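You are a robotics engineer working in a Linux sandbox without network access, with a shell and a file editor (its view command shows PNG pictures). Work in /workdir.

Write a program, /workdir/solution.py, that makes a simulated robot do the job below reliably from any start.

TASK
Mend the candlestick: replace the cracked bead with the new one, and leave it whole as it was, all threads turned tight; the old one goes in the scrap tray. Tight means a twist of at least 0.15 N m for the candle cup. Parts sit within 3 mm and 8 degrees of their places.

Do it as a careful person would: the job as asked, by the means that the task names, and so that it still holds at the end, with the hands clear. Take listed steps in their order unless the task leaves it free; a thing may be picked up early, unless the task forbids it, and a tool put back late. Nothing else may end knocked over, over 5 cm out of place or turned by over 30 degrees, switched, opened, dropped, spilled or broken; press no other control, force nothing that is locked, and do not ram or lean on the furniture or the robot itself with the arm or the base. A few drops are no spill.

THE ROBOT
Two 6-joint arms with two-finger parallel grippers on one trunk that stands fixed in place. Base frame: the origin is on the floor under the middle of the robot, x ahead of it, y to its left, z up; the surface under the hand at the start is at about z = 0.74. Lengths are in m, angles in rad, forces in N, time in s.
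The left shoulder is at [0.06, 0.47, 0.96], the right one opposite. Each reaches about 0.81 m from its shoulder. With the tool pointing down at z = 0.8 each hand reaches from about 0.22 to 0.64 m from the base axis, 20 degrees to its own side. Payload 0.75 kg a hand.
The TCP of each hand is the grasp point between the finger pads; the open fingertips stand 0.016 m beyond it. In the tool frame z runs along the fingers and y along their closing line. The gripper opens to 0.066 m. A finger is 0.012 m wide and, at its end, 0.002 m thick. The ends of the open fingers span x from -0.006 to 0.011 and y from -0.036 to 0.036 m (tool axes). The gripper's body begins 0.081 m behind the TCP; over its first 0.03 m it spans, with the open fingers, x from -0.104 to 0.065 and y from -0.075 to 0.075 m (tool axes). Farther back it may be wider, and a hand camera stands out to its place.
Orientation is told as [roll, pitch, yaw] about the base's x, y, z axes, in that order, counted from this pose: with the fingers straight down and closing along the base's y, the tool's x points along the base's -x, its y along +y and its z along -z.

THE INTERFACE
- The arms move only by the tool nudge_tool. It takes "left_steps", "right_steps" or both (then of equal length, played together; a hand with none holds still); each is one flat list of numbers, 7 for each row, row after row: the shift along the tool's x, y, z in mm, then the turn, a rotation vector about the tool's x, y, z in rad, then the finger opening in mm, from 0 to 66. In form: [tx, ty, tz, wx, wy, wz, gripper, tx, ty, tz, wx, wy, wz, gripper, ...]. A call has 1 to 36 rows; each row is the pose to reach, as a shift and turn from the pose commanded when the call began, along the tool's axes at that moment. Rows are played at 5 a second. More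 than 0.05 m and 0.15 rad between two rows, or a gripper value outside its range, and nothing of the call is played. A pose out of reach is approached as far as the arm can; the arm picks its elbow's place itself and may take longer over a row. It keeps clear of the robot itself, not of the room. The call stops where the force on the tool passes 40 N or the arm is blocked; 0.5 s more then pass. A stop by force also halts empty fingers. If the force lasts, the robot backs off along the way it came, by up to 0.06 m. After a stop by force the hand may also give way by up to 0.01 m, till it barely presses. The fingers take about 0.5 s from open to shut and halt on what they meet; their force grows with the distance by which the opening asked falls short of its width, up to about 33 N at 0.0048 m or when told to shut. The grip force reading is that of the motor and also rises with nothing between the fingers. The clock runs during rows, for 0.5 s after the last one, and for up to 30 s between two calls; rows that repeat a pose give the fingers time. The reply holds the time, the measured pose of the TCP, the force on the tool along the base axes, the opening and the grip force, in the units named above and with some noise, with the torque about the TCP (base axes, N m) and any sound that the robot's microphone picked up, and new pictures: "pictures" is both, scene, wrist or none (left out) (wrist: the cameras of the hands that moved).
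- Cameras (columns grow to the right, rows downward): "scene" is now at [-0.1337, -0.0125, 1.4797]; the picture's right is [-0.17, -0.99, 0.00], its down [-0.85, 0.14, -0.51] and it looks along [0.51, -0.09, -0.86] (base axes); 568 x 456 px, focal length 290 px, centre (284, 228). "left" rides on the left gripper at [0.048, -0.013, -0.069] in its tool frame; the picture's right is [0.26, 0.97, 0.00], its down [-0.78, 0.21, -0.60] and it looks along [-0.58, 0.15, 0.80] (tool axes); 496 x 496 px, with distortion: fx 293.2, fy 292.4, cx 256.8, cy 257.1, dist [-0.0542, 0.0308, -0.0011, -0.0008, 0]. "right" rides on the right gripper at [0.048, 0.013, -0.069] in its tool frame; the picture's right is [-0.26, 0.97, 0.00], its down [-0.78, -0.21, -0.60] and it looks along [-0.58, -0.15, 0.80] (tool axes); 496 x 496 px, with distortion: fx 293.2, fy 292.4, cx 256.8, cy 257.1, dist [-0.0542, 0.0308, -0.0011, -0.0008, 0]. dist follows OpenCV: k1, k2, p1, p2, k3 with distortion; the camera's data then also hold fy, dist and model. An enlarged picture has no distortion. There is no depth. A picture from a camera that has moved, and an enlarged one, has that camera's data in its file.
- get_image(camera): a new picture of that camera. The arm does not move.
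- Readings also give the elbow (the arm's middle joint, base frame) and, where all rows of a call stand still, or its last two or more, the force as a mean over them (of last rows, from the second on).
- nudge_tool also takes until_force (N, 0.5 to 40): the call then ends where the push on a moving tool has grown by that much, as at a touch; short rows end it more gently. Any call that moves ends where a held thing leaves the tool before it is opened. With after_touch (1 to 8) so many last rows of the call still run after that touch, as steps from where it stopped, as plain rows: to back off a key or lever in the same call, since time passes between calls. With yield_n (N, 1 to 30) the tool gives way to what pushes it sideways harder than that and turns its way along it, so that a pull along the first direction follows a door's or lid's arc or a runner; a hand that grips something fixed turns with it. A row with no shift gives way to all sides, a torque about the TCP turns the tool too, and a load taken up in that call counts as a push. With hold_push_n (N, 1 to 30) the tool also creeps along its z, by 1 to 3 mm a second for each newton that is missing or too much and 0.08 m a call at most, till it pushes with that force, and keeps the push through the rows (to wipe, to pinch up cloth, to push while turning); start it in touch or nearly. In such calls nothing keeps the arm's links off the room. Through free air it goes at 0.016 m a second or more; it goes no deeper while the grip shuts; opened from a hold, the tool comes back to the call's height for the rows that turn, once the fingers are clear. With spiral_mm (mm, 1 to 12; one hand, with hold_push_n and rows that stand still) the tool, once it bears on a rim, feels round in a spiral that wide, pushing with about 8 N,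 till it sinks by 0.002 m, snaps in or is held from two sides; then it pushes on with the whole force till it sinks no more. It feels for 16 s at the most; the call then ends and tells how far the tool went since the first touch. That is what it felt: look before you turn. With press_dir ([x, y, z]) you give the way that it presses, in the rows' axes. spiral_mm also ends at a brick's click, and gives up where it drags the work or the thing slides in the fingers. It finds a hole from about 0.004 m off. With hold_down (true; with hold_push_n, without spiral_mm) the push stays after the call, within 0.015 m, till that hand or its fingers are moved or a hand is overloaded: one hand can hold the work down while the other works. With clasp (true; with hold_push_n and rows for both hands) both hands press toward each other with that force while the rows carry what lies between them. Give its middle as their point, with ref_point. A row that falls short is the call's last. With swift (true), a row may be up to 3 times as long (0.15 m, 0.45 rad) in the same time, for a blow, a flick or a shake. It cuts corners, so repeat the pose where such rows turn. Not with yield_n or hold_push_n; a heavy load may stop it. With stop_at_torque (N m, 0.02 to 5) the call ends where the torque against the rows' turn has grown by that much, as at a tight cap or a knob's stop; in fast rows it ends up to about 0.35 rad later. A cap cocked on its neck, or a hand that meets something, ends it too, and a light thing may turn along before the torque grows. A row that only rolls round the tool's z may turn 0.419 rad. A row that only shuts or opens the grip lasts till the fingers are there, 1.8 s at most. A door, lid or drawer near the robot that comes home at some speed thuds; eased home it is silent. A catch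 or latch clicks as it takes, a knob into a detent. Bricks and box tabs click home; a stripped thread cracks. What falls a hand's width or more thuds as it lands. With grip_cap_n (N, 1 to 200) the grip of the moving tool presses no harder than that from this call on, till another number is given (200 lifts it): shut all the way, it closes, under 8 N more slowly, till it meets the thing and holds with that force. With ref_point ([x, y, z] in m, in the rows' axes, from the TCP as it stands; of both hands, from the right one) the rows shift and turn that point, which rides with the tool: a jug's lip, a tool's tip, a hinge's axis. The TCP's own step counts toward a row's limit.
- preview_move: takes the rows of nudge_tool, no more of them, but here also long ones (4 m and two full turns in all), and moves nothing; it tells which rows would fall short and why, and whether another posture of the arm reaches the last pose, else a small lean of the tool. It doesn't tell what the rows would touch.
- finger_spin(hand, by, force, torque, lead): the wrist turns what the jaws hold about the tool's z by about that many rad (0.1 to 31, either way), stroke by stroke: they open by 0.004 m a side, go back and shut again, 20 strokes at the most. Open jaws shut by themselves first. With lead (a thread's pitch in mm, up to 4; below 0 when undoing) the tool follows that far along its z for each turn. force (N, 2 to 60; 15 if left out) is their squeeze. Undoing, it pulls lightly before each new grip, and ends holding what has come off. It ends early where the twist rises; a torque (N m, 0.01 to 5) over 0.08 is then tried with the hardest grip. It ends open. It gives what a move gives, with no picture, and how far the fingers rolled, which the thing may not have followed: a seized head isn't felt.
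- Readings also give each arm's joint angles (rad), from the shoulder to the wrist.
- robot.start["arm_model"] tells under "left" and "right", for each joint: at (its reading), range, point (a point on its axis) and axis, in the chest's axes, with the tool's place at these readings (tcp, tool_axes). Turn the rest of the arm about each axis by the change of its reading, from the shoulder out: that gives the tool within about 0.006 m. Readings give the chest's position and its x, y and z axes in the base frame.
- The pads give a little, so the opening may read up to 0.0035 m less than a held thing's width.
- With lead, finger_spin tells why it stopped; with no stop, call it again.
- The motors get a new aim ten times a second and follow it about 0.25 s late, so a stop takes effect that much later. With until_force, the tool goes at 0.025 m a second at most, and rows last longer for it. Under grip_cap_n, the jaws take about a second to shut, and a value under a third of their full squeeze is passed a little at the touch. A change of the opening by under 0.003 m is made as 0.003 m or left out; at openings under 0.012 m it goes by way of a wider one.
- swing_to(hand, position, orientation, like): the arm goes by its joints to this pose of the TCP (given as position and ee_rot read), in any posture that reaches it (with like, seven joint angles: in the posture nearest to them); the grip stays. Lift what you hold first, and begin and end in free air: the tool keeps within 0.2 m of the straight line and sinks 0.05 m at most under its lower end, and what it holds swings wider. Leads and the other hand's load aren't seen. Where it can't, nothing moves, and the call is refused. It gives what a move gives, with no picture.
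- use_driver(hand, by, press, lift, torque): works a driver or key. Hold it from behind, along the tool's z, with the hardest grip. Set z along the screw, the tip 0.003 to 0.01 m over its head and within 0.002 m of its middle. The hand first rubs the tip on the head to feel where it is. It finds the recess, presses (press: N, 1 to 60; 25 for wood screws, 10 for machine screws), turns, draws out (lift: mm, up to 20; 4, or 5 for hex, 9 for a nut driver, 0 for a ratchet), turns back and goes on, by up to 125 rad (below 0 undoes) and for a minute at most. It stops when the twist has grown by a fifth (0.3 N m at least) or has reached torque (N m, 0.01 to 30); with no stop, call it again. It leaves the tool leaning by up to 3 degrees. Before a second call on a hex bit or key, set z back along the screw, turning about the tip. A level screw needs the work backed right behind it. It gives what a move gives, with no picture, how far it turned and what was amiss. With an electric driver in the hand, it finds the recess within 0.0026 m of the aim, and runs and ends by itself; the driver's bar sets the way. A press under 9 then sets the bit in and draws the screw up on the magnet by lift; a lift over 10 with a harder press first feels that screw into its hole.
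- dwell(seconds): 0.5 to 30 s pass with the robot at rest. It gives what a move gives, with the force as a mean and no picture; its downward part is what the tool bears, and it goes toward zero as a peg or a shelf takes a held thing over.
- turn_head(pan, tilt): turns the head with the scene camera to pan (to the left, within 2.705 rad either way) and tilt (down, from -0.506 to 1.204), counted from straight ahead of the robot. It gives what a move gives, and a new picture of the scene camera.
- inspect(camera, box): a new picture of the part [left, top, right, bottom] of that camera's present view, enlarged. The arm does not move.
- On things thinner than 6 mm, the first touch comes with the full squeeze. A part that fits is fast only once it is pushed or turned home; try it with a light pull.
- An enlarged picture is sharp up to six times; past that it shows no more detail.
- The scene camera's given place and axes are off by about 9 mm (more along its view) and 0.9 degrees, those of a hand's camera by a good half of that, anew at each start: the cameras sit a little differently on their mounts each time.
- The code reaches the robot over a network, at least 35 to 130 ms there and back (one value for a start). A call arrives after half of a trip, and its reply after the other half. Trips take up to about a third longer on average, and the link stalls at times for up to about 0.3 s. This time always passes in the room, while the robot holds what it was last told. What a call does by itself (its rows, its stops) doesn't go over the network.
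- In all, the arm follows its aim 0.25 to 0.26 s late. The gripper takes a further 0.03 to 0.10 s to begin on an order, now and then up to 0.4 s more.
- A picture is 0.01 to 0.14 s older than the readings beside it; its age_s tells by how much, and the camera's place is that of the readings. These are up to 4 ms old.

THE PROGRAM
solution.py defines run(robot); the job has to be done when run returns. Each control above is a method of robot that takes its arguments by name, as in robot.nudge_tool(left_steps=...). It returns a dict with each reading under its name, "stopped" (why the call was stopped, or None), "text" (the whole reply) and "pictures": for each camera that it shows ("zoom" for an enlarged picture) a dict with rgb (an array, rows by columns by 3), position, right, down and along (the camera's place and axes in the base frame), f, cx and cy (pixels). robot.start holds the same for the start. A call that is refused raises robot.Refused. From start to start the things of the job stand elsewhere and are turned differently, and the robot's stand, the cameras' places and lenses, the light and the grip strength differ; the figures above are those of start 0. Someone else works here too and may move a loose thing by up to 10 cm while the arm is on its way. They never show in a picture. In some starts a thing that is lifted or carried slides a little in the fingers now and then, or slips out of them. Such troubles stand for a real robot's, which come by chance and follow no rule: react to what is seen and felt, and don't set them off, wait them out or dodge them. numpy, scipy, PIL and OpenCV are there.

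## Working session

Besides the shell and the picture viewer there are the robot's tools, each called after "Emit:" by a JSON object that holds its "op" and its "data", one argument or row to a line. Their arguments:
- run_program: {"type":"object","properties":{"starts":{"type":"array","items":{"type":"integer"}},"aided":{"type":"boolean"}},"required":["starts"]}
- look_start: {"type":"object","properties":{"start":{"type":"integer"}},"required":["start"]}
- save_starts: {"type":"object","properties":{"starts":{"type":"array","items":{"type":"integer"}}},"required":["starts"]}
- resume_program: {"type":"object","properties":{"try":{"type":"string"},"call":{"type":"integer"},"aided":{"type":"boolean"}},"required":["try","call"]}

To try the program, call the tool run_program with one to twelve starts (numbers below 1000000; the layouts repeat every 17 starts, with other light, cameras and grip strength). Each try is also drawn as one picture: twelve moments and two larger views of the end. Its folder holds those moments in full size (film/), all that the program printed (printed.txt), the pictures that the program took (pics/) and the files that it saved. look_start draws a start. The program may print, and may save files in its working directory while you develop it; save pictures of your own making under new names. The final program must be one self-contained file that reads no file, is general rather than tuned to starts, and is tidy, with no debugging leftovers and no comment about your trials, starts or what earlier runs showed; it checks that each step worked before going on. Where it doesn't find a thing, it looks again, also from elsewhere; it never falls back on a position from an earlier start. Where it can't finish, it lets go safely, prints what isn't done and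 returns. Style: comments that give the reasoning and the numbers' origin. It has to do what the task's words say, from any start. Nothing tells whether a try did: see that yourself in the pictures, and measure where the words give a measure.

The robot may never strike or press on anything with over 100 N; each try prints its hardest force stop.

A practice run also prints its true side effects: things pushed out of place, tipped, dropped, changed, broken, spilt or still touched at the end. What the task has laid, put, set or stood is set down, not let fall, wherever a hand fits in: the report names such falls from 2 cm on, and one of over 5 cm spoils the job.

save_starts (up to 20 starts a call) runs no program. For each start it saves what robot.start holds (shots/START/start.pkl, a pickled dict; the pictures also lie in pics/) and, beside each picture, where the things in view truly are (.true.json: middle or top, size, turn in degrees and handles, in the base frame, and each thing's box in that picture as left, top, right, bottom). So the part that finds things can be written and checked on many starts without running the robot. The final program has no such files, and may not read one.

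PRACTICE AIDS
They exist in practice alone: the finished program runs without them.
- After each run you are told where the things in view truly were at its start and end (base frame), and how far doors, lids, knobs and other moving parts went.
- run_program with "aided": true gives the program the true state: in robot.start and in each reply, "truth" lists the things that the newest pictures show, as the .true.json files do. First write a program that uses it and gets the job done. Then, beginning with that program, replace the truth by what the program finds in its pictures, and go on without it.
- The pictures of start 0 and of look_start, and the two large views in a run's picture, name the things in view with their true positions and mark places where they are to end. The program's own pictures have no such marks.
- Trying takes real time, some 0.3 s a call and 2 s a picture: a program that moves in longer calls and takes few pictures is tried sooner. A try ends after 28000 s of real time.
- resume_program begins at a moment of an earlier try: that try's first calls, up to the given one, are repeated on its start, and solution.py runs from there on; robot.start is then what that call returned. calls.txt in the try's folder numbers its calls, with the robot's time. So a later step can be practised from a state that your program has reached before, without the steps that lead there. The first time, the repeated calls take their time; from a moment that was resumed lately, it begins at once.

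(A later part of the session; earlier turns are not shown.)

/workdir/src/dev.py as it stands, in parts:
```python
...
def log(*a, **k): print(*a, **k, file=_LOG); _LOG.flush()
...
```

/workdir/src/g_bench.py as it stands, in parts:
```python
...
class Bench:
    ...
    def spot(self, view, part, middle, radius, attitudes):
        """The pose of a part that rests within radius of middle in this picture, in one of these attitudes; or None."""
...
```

```bash
cd /workdir; cat > ev.sh <<'E'
#!/bin/bash
# events of a run: ./ev.sh 029_start35 [from] [to]
awk -v a=${2:-0} -v b=${3:-999999} 'NR>=a && NR<=b {print NR": "$0}' /workdir/runs/$1/log.txt | grep "DROPPED\|!!\|RAISED\|> bring\|< spot.* n [0-9][0-9]\|sharpness\|> hand_over\|> examine\|> search\|give_up\|< wind_up\|> at_foot\|END" | grep -v "< \(travel\|thread\|put\|pick\|set_down\|let_go\|play\|move\|bring\) RAISED.*\(dropped on\|stopped short\|moved\|where it was\)" | sed 's/  */ /g; s/; the commanded.*//; s/merits//; s/ t=[0-9.]* r=[0-9]*//' | cut -c1-${W:-135}
E
chmod +x ev.sh; ./ev.sh 029_start35; echo; ./ev.sh 029_start44
```

```text
26: > at_foot (unscrew, 8) #24
94: > bring (candle cup, on the bench) #72
119: !! call 87 nudge_tool None ['heard: thud']
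121: DROPPED candle cup [-50. -66.1 140.7]
126: > search (candle cup) #89
130: < spot candle cup r 0.15 n 26 mid [-50.8 -68.2 18.8] axis [0. 0. 1.]  [1.59 1.59 1.58 1.57] cpu 22.1
132: > examine (candle cup) #91
136: < spot candle cup r 0.03 n 26 mid [-50.4 -67.9 18.8] axis [0. 0. 1.]  [1.54 1.53 1.53 1.16] cpu 5.1
138: > bring (drip pan, on the bench) #94
160: DROPPED drip pan [ -56.5 -106.6 100.2]
165: > search (drip pan) #107
169: < spot drip pan r 0.15 n 14 mid [ -38.1 -105.6 5.5] axis [0. 0. 1.]  [1.43 1.39 1.39 1.39] cpu 10.0
171: > examine (drip pan) #109
175: < spot drip pan r 0.03 n 14 mid [ -37.9 -105.2 5.7] axis [0. 0. 1.]  [1.61 1.6 1.32 1.24] cpu 3.3
177: < sharpness 20.36
179: > bring (upper collar, on the bench) #113
206: DROPPED upper collar [-16.3 -29.4 146. ]
211: > search (upper collar) #131
215: < spot upper collar r 0.15 n 14 none  [0. 0. 0. 0.]
219: < spot upper collar r 0.4 n 14 mid [253.3 -76.8 -7.4] axis [0. 0. 1.]  [1.22 1.22 1.22 1.22] cpu 7.2
221: > examine (upper collar) #136
225: < spot upper collar r 0.03 n 14 mid [248.6 -74.6 -7.4] axis [0. 0. 1.]  [1.55 1.55 1.55 1.53]
227: < sharpness 0.42
229: > bring (cracked bead, in the tray) #140
249: !! call 150 nudge_tool None ['heard: thud']
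251: DROPPED cracked bead [ 56.6 -158.8 147.1]
256: > search (cracked bead) #152
260: < spot cracked bead r 0.15 n 26 mid [ 66.4 -167.8 16.9] axis [0. 0. 1.]  [1.55 1.54 1.54 1.54] cpu 1.1
262: > examine (cracked bead) #154
266: < spot cracked bead r 0.03 n 26 mid [ 66.3 -168.2 16.8] axis [0. 0. 1.]  [1.57 1.57 1.34 1.21] cpu 1.8
268: < sharpness 2.23
270: > bring (new bead, on the rod) #158
305: < thread RAISED Setback: it doesn't go down over the rod
306: < put RAISED Setback: it doesn't go down over the rod
334: > bring (upper collar, on the rod) #198
377: < thread RAISED Setback: it doesn't go down over the rod
378: < put RAISED Setback: it doesn't go down over the rod
399: > examine (upper collar) #242
403: < spot upper collar r 0.03 n 14 mid [ -93.4 -166.6 4.4] axis [ 0. 0. -1.]  [1.46 1.45 1.44 1.43] cpu 1.1
405: < sharpness 0.82
419: !! call 255 nudge_tool stopped in row 8 (right hand): the held thing left the tool
426: > search (upper collar) #258
429: < spot upper collar r 0.15 n 14 mid [ -91.5 -167.1 4.4] axis [0. 0. 1.]  [1.69 1.69 1.68 1.68] cpu 1.3
431: > examine (upper collar) #260
435: < spot upper collar r 0.03 n 14 mid [ -92.3 -167.5 4.4] axis [0. 0. 1.]  [1.41 1.41 1.38 1.37] cpu 1.0
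437: < sharpness 0.68
472: > bring (drip pan, on the rod) #283
507: > bring (candle cup, on the rod) #302
545: > at_foot (tighten, 8) #324
614: < wind_up 0.2445
626: > bring (cracked bead, in the tray) #384
628: END 385 835.0 real 1473 cpu 135

26: > at_foot (unscrew, 8) #24
93: > bring (candle cup, on the bench) #70
119: !! call 86 nudge_tool None ['heard: thud']
121: DROPPED candle cup [-50.9 -87.5 126.1]
126: > search (candle cup) #88
130: < spot candle cup r 0.15 n 26 mid [-10.6 -22.9 21.8] axis [-0.94 0.34 -0.05]  [1.21 1.21 1.14 1.13] cpu 19.4
132: > examine (candle cup) #90
136: < spot candle cup r 0.03 n 26 none  [0.8 0.67 0.55 0.54] cpu 7.8
141: < spot candle cup r 0.03 n 26 none  [0.88 0.74 0.71 0.68] cpu 6.6
146: < spot candle cup r 0.03 n 26 none  [0.92 0.88 0.88 0.78] cpu 7.9
151: < spot candle cup r 0.03 n 26 none  [0.9 0.85 0.77 0.75] cpu 8.0
156: < spot candle cup r 0.03 n 26 none  [0.93 0.93 0.93 0.9 ] cpu 7.6
161: < spot candle cup r 0.03 n 26 mid [-46.5 -12.5 22.2] axis [-0.89 0.46 -0.02]  [1.16 1.11 1.1 1.09] cpu 7.4
163: > bring (drip pan, on the bench) #113
186: !! call 126 nudge_tool stopped in row 9 (right hand): the held thing left the tool
193: > search (drip pan) #128
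197: < spot drip pan r 0.15 n 14 mid [-10.6 -49.8 11.7] axis [-0.13 -0.32 0.94]  [1.37 1.35 1.35 1.35] cpu 16.3
199: > examine (drip pan) #130
203: < spot drip pan r 0.03 n 14 mid [-10. -49.6 11.7] axis [-0.06 -0.33 0.94]  [1.52 1.42 1.4 1.3 ] cpu 4.2
205: < sharpness 10.05
207: > bring (upper collar, on the bench) #134
232: !! call 147 nudge_tool stopped in row 6 (right hand): the held thing left the tool
240: > search (upper collar) #150
244: < spot upper collar r 0.15 n 14 mid [-65. -64.9 4.5] axis [ 0. 0. -1.]  [1.86 1.86 1.86 1.86] cpu 2.2
246: > examine (upper collar) #152
250: < spot upper collar r 0.03 n 14 mid [-65.4 -65. 4.5] axis [0. 0. 1.]  [1.49 1.45 1.37 1.36]
252: < sharpness 0.44
254: > bring (cracked bead, in the tray) #156
292: > bring (new bead, on the rod) #175
315: !! call 190 nudge_tool None ['heard: thud']
317: DROPPED new bead [103.7 116.9 151.4]
322: > search (new bead) #192
326: < spot new bead r 0.15 n 26 none  [0. 0. 0. 0.]
330: < spot new bead r 0.4 n 26 mid [145.1 72.3 16.7] axis [-0.55 0.03 0.84]  [1.64 1.64 1.62 1.62]
332: > examine (new bead) #197
336: < spot new bead r 0.03 n 26 none  [1.08 1.07 1.01 0.94] cpu 2.0
341: < spot new bead r 0.03 n 26 mid [156.9 74.2 2.2] axis [-0.89 -0.39 -0.23]  [1.64 1.61 1.42 1.41] cpu 1.9
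343: < plan RAISED Trouble: no hand gets at the new bead
344: < bring RAISED Trouble: no hand gets at the new bead
345: > give_up () #204
350: END 206 515.4 real 827 cpu 129
```

```bash
cd /workdir; ls; wc -l src/*.py; cat mk.sh ev.sh; cat xs.py
```

```text
__pycache__
an1.py
an10.py
an11.py
an12.py
an13.py
an14.py
an15.py
an16.py
an17.py
an18.py
an19.py
an2.py
an20.py
an21.py
an22.py
an23.py
an3.py
an4.py
an5.py
an6.py
an7.py
an8.py
an9.py
d1.txt
d2.txt
dev_arm.py
dry.py
ed.py
ev.sh
kin.py
lib0.py
m.png
m1.png
mk.sh
mont.py
none.py
off.py
pics
plot.py
rep.sh
runs
sh.py
shots
solution.py
src
src_v4
start0
t.py
vis0.py
x1.py
x2.py
x3.py
x4.py
x5.py
x6.py
x7.py
x8.py
x9.py
xa.py
xb.py
xc.py
xs.py
   132 src/a_base.py
   190 src/b_view.py
    91 src/c_calib.py
   242 src/d_hand.py
   151 src/dev.py
   192 src/e_parts.py
    61 src/f_scene.py
   315 src/g_bench.py
   605 src/h_job.py
    10 src/i_run.py
  1989 total
#!/bin/bash
# dev build: core + dev helpers + the given experiment (+ checkpoint file)
cd /workdir; cat src/[a-z]_*.py src/dev.py > solution.py
if [ -n "$2" ]; then echo "BLOB='$(cat $2)'" >> solution.py; fi
cat $1 >> solution.py; python3 -m py_compile solution.py
#!/bin/bash
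# events of a run: ./ev.sh 029_start35 [from] [to]
awk -v a=${2:-0} -v b=${3:-999999} 'NR>=a && NR<=b {print NR": "$0}' /workdir/runs/$1/log.txt | grep "DROPPED\|!!\|RAISED\|> bring\|< spot.* n [0-9][0-9]\|sharpness\|> hand_over\|> examine\|> search\|give_up\|< wind_up\|> at_foot\|END" | grep -v "< \(travel\|thread\|put\|pick\|set_down\|let_go\|play\|move\|bring\) RAISED.*\(dropped on\|stopped short\|moved\|where it was\)" | sed 's/  */ /g; s/; the commanded.*//; s/merits//; s/ t=[0-9.]* r=[0-9]*//' | cut -c1-${W:-135}
# stress: drop carried parts on purpose (practice only)
def body(robot):
    rng = np.random.default_rng(int(1e4 * abs(robot.start['right_position'][0] + robot.start['left_position'][2])))
    state = dict(n=0, parts={})
    travel = Bench.travel
    def dropping(b, hand, goal):
        part = hand.part
        if part is not None and STACK[-1] in ('set_down', 'thread') and state['n'] < DROPS and state['parts'].get(part.name, 0) < 1 and rng.random() < CHANCE:
            for _ in range(30):
                a = hand.pose(); share = rng.uniform(0, 1)
                p = a[:3, 3] + share * (goal[:3, 3] - a[:3, 3]); p[2] = max(a[2, 3], goal[2, 3]) + 0.005 if rng.random() < .6 else p[2] + 0.02
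                T = tool_pose(p, hand.heading(p) + rng.uniform(-1.5, 1.5), rng.choice([0, .5, .8, -.6, .8]))
                if hand.strain(T) < 0.7 and b.crowding(T, 66) < 1 and min(k.gap(apply(T @ hand.held, circle(part.shape.radius, 0, 12)[0])) for k in b.blocks()) > 0.006:
                    state['n'] += 1; state['parts'][part.name] = 1
                    travel(b, hand, T)
                    hand.opening = part.opening
                    try: hand.play([hand.aim @ upright([0, s * 0.003, 0]) for s in (1, 2, 3, 3)])
                    except Setback: pass
                    hand.grip(0, 15); log('DROPPED', part.name, rel(T[:3, 3]))
                    raise Setback('dropped on purpose')
        return travel(b, hand, goal)
    Bench.travel = dropping
    _run(robot)
DROPS, CHANCE = 4, 0.6
```

```bash
cd /workdir; cat src/a_base.py src/b_view.py src/c_calib.py
```

```text
import contextlib
import functools
import itertools

import cv2
import numpy as np
from scipy.linalg import block_diag
from scipy.spatial.transform import Rotation

UP = np.array([0.0, 0.0, 1.0])
TOOL_DOWN = np.diag([-1.0, 1.0, -1.0])      # tool axes at roll = pitch = yaw = 0


def unit(v):
    return np.asarray(v, float) / np.linalg.norm(v)


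def turn(vector):
    """Rotation matrix of a rotation vector."""
    return cv2.Rodrigues(np.asarray(vector, float))[0]


def turn_of(matrix):
    """Rotation vector of a rotation matrix."""
    return Rotation.from_matrix(matrix).as_rotvec()


def frame(R, p):
    T = np.eye(4)
    T[:3, :3], T[:3, 3] = R, p
    return T


def upright(point):
    return frame(np.eye(3), point)


def turned(vector):
    return frame(turn(vector), np.zeros(3))


def tilt(T):
    """The angle between a pose's z axis and the vertical."""
    return np.arccos(np.clip(T[2, 2], -1, 1))


def inverse(T):
    return frame(T[:3, :3].T, -T[:3, :3].T @ T[:3, 3])


def apply(T, points):
    return np.asarray(points, float) @ T[:3, :3].T + T[:3, 3]


def shifted(T, by):
    return frame(T[:3, :3], T[:3, 3] + by)


def wrapped(angle):
    return (angle + np.pi) % (2 * np.pi) - np.pi


def between(A, B, share, spin):
    """The pose this share of the way from A to B, on a way that turns by spin about the vertical."""
    rest = turn_of(turn(-spin * UP) @ B[:3, :3] @ A[:3, :3].T)
    return frame(turn(share * spin * UP) @ turn(share * rest) @ A[:3, :3], A[:3, 3] + share * (B[:3, 3] - A[:3, 3]))


def apart(A, B):
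    """Distance and angle between two poses."""
    return np.linalg.norm(A[:3, 3] - B[:3, 3]), np.linalg.norm(turn_of(A[:3, :3] @ B[:3, :3].T))


def tool_pose(p, yaw, lean=0.0):
    """Fingers down, leaning forward (away from the hand camera) by lean, the whole turned by yaw."""
    return frame(turn(UP * yaw) @ turn([0.0, -lean, 0.0]) @ TOOL_DOWN, p)


class Chain:
    """Forward and inverse kinematics from robot.start["arm_model"]."""

    def __init__(self, start, side):
        model = start["arm_model"][side]
        chest = frame(np.array(start["chest axes"], float).T, start["chest position"])
        self.used = [i for i, axis in enumerate(model["axis"]) if np.linalg.norm(axis) > 0.5]
        self.at = np.array(model["at"])[self.used]
        self.range = np.array(model["range"])[self.used]
        self.axes = np.array([unit(model["axis"][i]) for i in self.used]) @ chest[:3, :3].T
        self.points = apply(chest, np.array(model["point"])[self.used])
        u, _, v = np.linalg.svd(np.array(model["tool_axes"]).T)
        self.tool = chest @ frame(u @ v, model["tcp"])
        self.shoulder = self.points[1]

    def links(self, q):
        """The tool's pose, and each joint's axis and a point on it."""
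        T, axes, points = np.eye(4), [], []
        for axis, point, angle in zip(self.axes, self.points, q - self.at):
            axes.append(T[:3, :3] @ axis)
            points.append(T[:3, :3] @ point + T[:3, 3])
            R = turn(axis * angle)
            T = T @ frame(R, point - R @ point)
        return T @ self.tool, np.array(axes), np.array(points)

    def pose(self, q):
        return self.links(q)[0]

    def jacobian(self, q):
        T, axes, points = self.links(q)
        return T, np.vstack([np.cross(axes, T[:3, 3] - points).T, axes.T])

    def weight(self, q):
        """Rough torque of gravity on each joint (N m), from masses at elbow, wrist and hand."""
        T, axes, points = self.links(q)
        masses = ((2, 5.0, points[2]), (3, 6.0, points[4]), (5, 8.0, (points[4] + T[:3, 3]) / 2))
        torque = np.zeros(6)
        for joints, newtons, place in masses:
            lever = place - points[:joints]
            torque[:joints] += newtons * (axes[:joints, 1] * lever[:, 0] - axes[:joints, 0] * lever[:, 1])
        return torque

    def joints(self, T, near):
        """Joint angles for the pose T in the posture of near, or None if it is out of reach."""
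        q = np.array(near, float)
        for _ in range(40):
            now, J = self.jacobian(q)
            miss = np.r_[T[:3, 3] - now[:3, 3], turn_of(T[:3, :3] @ now[:3, :3].T)]
            if np.abs(miss).max() < 1e-6:
                return q
            step = np.linalg.solve(J.T @ J + 1e-7 * np.eye(6), J.T @ miss)
            q += step * min(1.0, 0.3 / np.abs(step).max())
            q[2] = max(q[2], 0.02)
        return None


class View:
    """A picture with its lens and the pose that the robot gives for its camera."""

    def __init__(self, picture):
        self.rgb = np.asarray(picture["rgb"], np.float32)
        self.focal = np.array([picture["f"], picture.get("fy", picture["f"])])
        self.centre = np.array([picture["cx"], picture["cy"]]) - 0.5    # cx, cy count from the corner
        self.dist = np.array(picture.get("dist", np.zeros(5)), float)
        u, _, v = np.linalg.svd(np.c_[picture["right"], picture["down"], picture["along"]])
        self.given = frame(u @ v, picture["position"])
        self.pose = self.given          # the best known pose in the world

    def project(self, points, camera=None):
        """Pixels of points; camera is the camera's pose in the points' frame."""
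        camera = self.pose if camera is None else camera
        p = (np.asarray(points, float) - camera[:3, 3]) @ camera[:3, :3]
        depth = np.maximum(p[..., 2], 1e-3)
        x, y = p[..., 0] / depth, p[..., 1] / depth
        r2 = np.minimum(x * x + y * y, 3.0)
        k1, k2, p1, p2, k3 = self.dist
        gain = 1 + r2 * (k1 + r2 * (k2 + r2 * k3))
        bent = np.stack([x * gain + 2 * p1 * x * y + p2 * (r2 + 2 * x * x),
                         y * gain + 2 * p2 * x * y + p1 * (r2 + 2 * y * y)], -1)
        return bent * self.focal + self.centre

    def shows(self, point, margin):
        """Whether this point is in the picture, or within margin pixels of it."""
        pixel = self.project(point)
        return (pixel > -margin).all() and (pixel < np.array(self.rgb.shape[1::-1]) + margin).all()

    def colours(self, pixels, image=None):
        """Colours at a 2-D array of pixels; NaN outside the picture."""
        pixels = np.clip(pixels, -1e4, 1e4).astype(np.float32)
        return cv2.remap(self.rgb if image is None else image, pixels[..., 0], pixels[..., 1],
                         cv2.INTER_LINEAR, borderMode=cv2.BORDER_CONSTANT, borderValue=(np.nan,) * 4)

    def normals(self, camera, points, tangents, outwards):
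        """Pixels of an outline, and its unit normals in the picture, pointing outward."""
        pixels = self.project(points, camera)
        along = self.project(points + 1e-4 * tangents, camera) - pixels
        normals = along[:, ::-1] * [1, -1] / (np.linalg.norm(along, axis=1)[:, None] + 1e-12)
        side = ((self.project(points + 1e-4 * outwards, camera) - pixels) * normals).sum(1)
        return pixels, normals * np.where(side < 0, -1, 1)[:, None]


# Edges are sought in colour profiles across the outline, sampled every half pixel from inside
# to outside. A rule turns profiles into edge strengths: zero where the edge is of the wrong kind.
MARGIN = 10     # samples at each end of a profile that only serve the rules


def ahead(profile, samples):
    return np.roll(profile, -samples, axis=1)


def rise(profile):
    return ahead(profile, 2) - ahead(profile, -2)


def warmth(rgb):
    """Above 0.15 for wood, above 0.7 for the red tray, below zero for the green board."""
    return (rgb[..., 0] - rgb[..., 1]) / (rgb.mean(-1) + 8)


def wood_to_board(profile):
    warm, light = warmth(profile), profile.mean(-1)
    inside, outside = ahead(warm, -6), ahead(warm, 7)
    fits = (inside > 0.1) & (inside < 0.6) & (outside < inside - 0.15) & (outside < 0.04)
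    fits &= (ahead(light, 7) > 30) & (ahead(light, -6) > 35)
    return -rise(profile[..., 0] - 0.9 * profile[..., 1]), fits, 5.0


def black_to_light(profile):
    light = profile.mean(-1)
    return rise(light), ahead(light, -5) < np.minimum(70, 0.7 * ahead(light, 5)), 12.0


def any_edge(profile):
    return np.linalg.norm(rise(profile), axis=-1), True, 10.0


def find_edges(view, camera, outline, reach, rule):
    """For each point of the outline, the best edge within reach pixels along its normal."""
    points = outline[0]
    pixels, normals = view.normals(camera, *outline)
    offsets = np.arange(-2 * reach - MARGIN, 2 * reach + MARGIN + 1) / 2
    line = pixels[:, None] + offsets[:, None] * normals[:, None]
    beside = (normals[:, ::-1] * [1, -1])[:, None]
    profile = sum(view.colours(line + k * beside) for k in (-1, 0, 1)) / 3
    seen = ~np.isnan(profile[:, len(offsets) // 2, 0]) & (apply(inverse(camera), points)[:, 2] > 0.02)
    with np.errstate(invalid="ignore"):
        strength, fits, least = rule(profile)
    strength = np.nan_to_num(strength)
    peaks = fits & (strength >= ahead(strength, 1)) & (strength >= ahead(strength, -1))
    # of two edges of like strength the nearer one is taken
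    score = np.where(peaks, strength / (1 + (offsets / reach) ** 2), 0)[:, MARGIN:-MARGIN]
    best = score.argmax(1) + MARGIN
    top = strength[np.arange(len(best)), best]
    window = best[:, None] + np.arange(-3, 4)
    weight = np.maximum(np.take_along_axis(strength, window, 1) - 0.5 * top[:, None], 0)
    offset = (weight * offsets[window]).sum(1) / (weight.sum(1) + 1e-9)
    found = seen & (score.max(1) > 0) & (top > least)
    return found, pixels + offset[:, None] * normals, normals


def fit_edges(view, outline_from, camera_at, prior, cov, reaches, rule, start=None):
    """Adjust parameters so that a known outline falls on the picture's edges.

    camera_at(x) is the camera's pose in the outline's frame, outline_from(eye) the outline as seen
    from there. Returns x, its covariance, and for each point of the outline whether it met an edge.
    """
    x = np.array(prior if start is None else start, float)
    n = len(x)
    stiffness = np.zeros((n + 1, n + 1))
    stiffness[:n, :n] = np.linalg.inv(cov)
    stiffness[n, n] = 1 / 0.3 ** 2      # blur and glare shift all edges alike, by some 0.3 px
    bias = 0.0
    for reach in reaches:
        camera = camera_at(x)
        outline = outline_from(camera[:3, 3])
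        found, pixels, normals = find_edges(view, camera, outline, reach, rule)
        points, pixels, normals = outline[0][found], pixels[found], normals[found]

        def misses(at):
            return ((view.project(points, camera_at(at)) - pixels) * normals).sum(1)

        miss = misses(x)
        J = np.stack([(misses(x + 1e-6 * e) - miss) / 1e-6 for e in np.eye(n)] + [np.ones(len(miss))], 1)
        step = np.r_[np.zeros(n), bias]
        for scale in np.geomspace(reach / 2, max(0.5, reach / 10), 8):
            # neighbouring points share their errors, so each counts as 0.7 px; outliers fade out
            weight = 1 / (1 + ((miss + J @ step) / scale) ** 2) ** 2 / max(0.7, scale) ** 2
            information = stiffness + (J.T * weight) @ J
            step = -np.linalg.solve(information, (J.T * weight) @ miss + stiffness @ np.r_[x - prior, 0])
        x, bias = x + step[:n], step[n]
    met = found.copy()
    met[found] = np.abs(miss + J @ step) < 1.0
    return x, np.linalg.inv(information)[:n, :n], met


def circle(radius, z, count):
    """Outline of a circle about the z axis: points, tangents and outward directions."""
    angle = np.arange(count) * 2 * np.pi / count
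    out = np.c_[np.cos(angle), np.sin(angle), np.zeros(count)]
    return radius * out + z * UP, np.cross(UP, out), out


def segment(a, b, outward, count):
    a, b = np.asarray(a, float), np.asarray(b, float)
    return np.linspace(a, b, count), np.tile(unit(b - a), (count, 1)), np.tile(unit(outward), (count, 1))


def joined(outlines):
    return tuple(np.vstack(column) for column in zip(*outlines))


# The repair board, in its own frame: origin on its top in the middle of the wooden ring that
# seats the candlestick's foot, y along its length. Sizes as measured in pictures.
BOARD_HALF = np.array([0.12, 0.25])
RING_RADIUS, RING_HEIGHT, RING_POINTS = 0.0503, 0.004, 100


def board_outline(eye):
    """The ring's outer edge, then those edges of the board behind which the table shows."""
    points, tangents, out = circle(RING_RADIUS, RING_HEIGHT, RING_POINTS)
    # where the ring's side faces the camera, its shaded wall blurs the edge: about half of it counts
    facing = ((eye - points) * out).sum(1) > 0
    points[facing, 2] = 0.6 * RING_HEIGHT
    parts = [(points, tangents, out)]
    for axis in (0, 1):
        for sign in (-1, 1):
            normal, along = sign * np.eye(3)[axis], np.eye(3)[1 - axis] * (BOARD_HALF[1 - axis] - 0.012)
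            if eye @ normal < BOARD_HALF[axis]:
                middle = normal * BOARD_HALF[axis]
                parts.append(segment(middle - along, middle + along, -normal, int(400 * BOARD_HALF[1 - axis])))
    return joined(parts)


def finger_outline(gap):
    """The three straight edges of each fingertip that the hand camera sees, in tool axes."""
    parts = []
    for side in (-1, 1):
        def at(x, y, z):
            return np.array([x / 1000, side * (y / 1000 + gap / 2), z / 1000])
        # millimetres, fitted to enlarged pictures at several openings
        parts += [segment(at(-1.8, 0.0, 14.5), at(-9.0, 1.9, -6.0), [-1, -side, 0], 14),
                  segment(at(0.7, -0.15, 16.0), at(6.8, -0.15, 16.0), [0, -side / 2, 1], 10),
                  segment(at(8.95, 1.65, 15.0), at(12.0, 9.7, -2.0), [1, side, 1], 14)]
    return joined(parts)


class Calibration:
    """Where one hand and its camera truly are, learnt from every picture of the board.

    The readings differ from the truth by an offset in each joint, by joints that give under the
    arm's weight, by the stand's place, and by the camera's seat on its mount. A Kalman filter
    holds these; its slow drift lets the newest pictures decide near the present pose.
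    """
    OFFSET, GIVE, STAND, MOUNT = slice(0, 6), slice(6, 10), slice(10, 13), slice(13, 19)
    SPREAD = np.r_[0.025, 0.02, 0.02, 0.05, 0.05, 0.05, 0.003, 0.003, 0.01, 0.01, 0.015, 0.015, 0.008,
                   [0.005] * 3, [0.008] * 3]
    DRIFT = np.r_[[0.0003] * 6, [0.0] * 4, [0.0001] * 3, [0.00002] * 6]
    JITTER = np.r_[[0.00015] * 3, [0.0005] * 3]     # what the model misses in a single picture

    def __init__(self, chain):
        self.chain = chain
        self.x = np.zeros(len(self.SPREAD))
        self.cov = np.diag(self.SPREAD ** 2)

    def errors(self, q, x):
        return x[self.OFFSET] + np.r_[0, x[self.GIVE], 0] * self.chain.weight(q)

    def tool(self, q, x=None):
        """The tool's true pose at these joint readings."""
        x = self.x if x is None else x
        return shifted(self.chain.pose(q + self.errors(q, x)), x[self.STAND])

    def joints(self, T, near):
        """The joint readings at which the tool truly has the pose T, or None."""
        true = self.chain.joints(shifted(T, -self.x[self.STAND]), near + self.errors(near, self.x))
        if true is None:
            return None
        return true - self.errors(true - self.errors(near, self.x), self.x)

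    def mount(self, nominal, x=None):
        """The camera's true pose in tool axes."""
        seat = (self.x if x is None else x)[self.MOUNT]
        return frame(turn(seat[3:]) @ nominal[:3, :3], nominal[:3, 3] + seat[:3])

    def see_fingers(self, view, nominal, gap):
        outline = finger_outline(gap)
        x, cov, met = fit_edges(view, lambda eye: outline, lambda x: self.mount(nominal, x),
                                self.x, self.cov, (40, 25, 12, 6, 3), black_to_light)
        # each fingertip has to show most of its edges
        if min(met[:len(met) // 2].mean(), met[len(met) // 2:].mean()) < 0.6:
            return False
        self.x, self.cov = x, cov
        return True

    def see_board(self, view, nominal, q, board):
        """Learn from the board in this picture, and set the view's pose. False if it isn't seen."""
        n = len(self.x)
        to_board = inverse(board)

        def camera_at(x):
            return to_board @ self.tool(q, x) @ self.mount(nominal, x) @ frame(turn(x[n + 3:]), x[n:n + 3])

        prior = np.r_[self.x, np.zeros(6)]
        cov = block_diag(self.cov + np.diag(self.DRIFT ** 2), np.diag(self.JITTER ** 2))
        view.pose = board @ camera_at(prior)
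        # how far off the ring may be in the picture sets the reach of the search
        middle = view.project(np.zeros(3), camera_at(prior))
        J = np.stack([(view.project(np.zeros(3), camera_at(prior + 1e-6 * e)) - middle) / 1e-6
                      for e in np.eye(n + 6)], 1)
        spread = J @ cov @ J.T
        reach = int(np.clip(4 * np.sqrt(np.trace(spread)), 6, 70))
        start = prior
        if reach > 10:
            start = prior + cov @ J.T @ np.linalg.solve(spread, ring_shift(view, camera_at(prior), reach))
        reaches = (min(reach, 20), min(reach, 10), 5, 3)
        x, cov, met = fit_edges(view, board_outline, camera_at, prior, cov, reaches, wood_to_board, start)
        if met[:RING_POINTS].sum() < 20 and (reach > 10 or met.sum() < 50):
            return False
        self.x, self.cov = x[:n], cov[:n, :n]
        view.pose = board @ camera_at(x)
        return True


def ring_shift(view, camera, reach):
    """The shift in pixels that best lays the wooden ring on the picture."""
    warm = warmth(cv2.GaussianBlur(view.rgb, (0, 0), 1.0))
    wood, green = ((warm > 0.12) & (warm < 0.6)).astype(np.float32), (warm < 0.03).astype(np.float32)
    shifts = np.stack(np.meshgrid(*[np.arange(-reach, reach + 1, 2)] * 2), -1).reshape(-1, 1, 2)

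    def sample(image, radius):
        pixels = view.project(circle(radius, RING_HEIGHT, 48)[0], camera)
        return np.nan_to_num(view.colours(pixels + shifts, image))

    score = sample(wood, 0.93 * RING_RADIUS) * sample(green, 1.12 * RING_RADIUS) * sample(green, 0.75 * RING_RADIUS)
    return shifts[score.sum(1).argmax(), 0]
```

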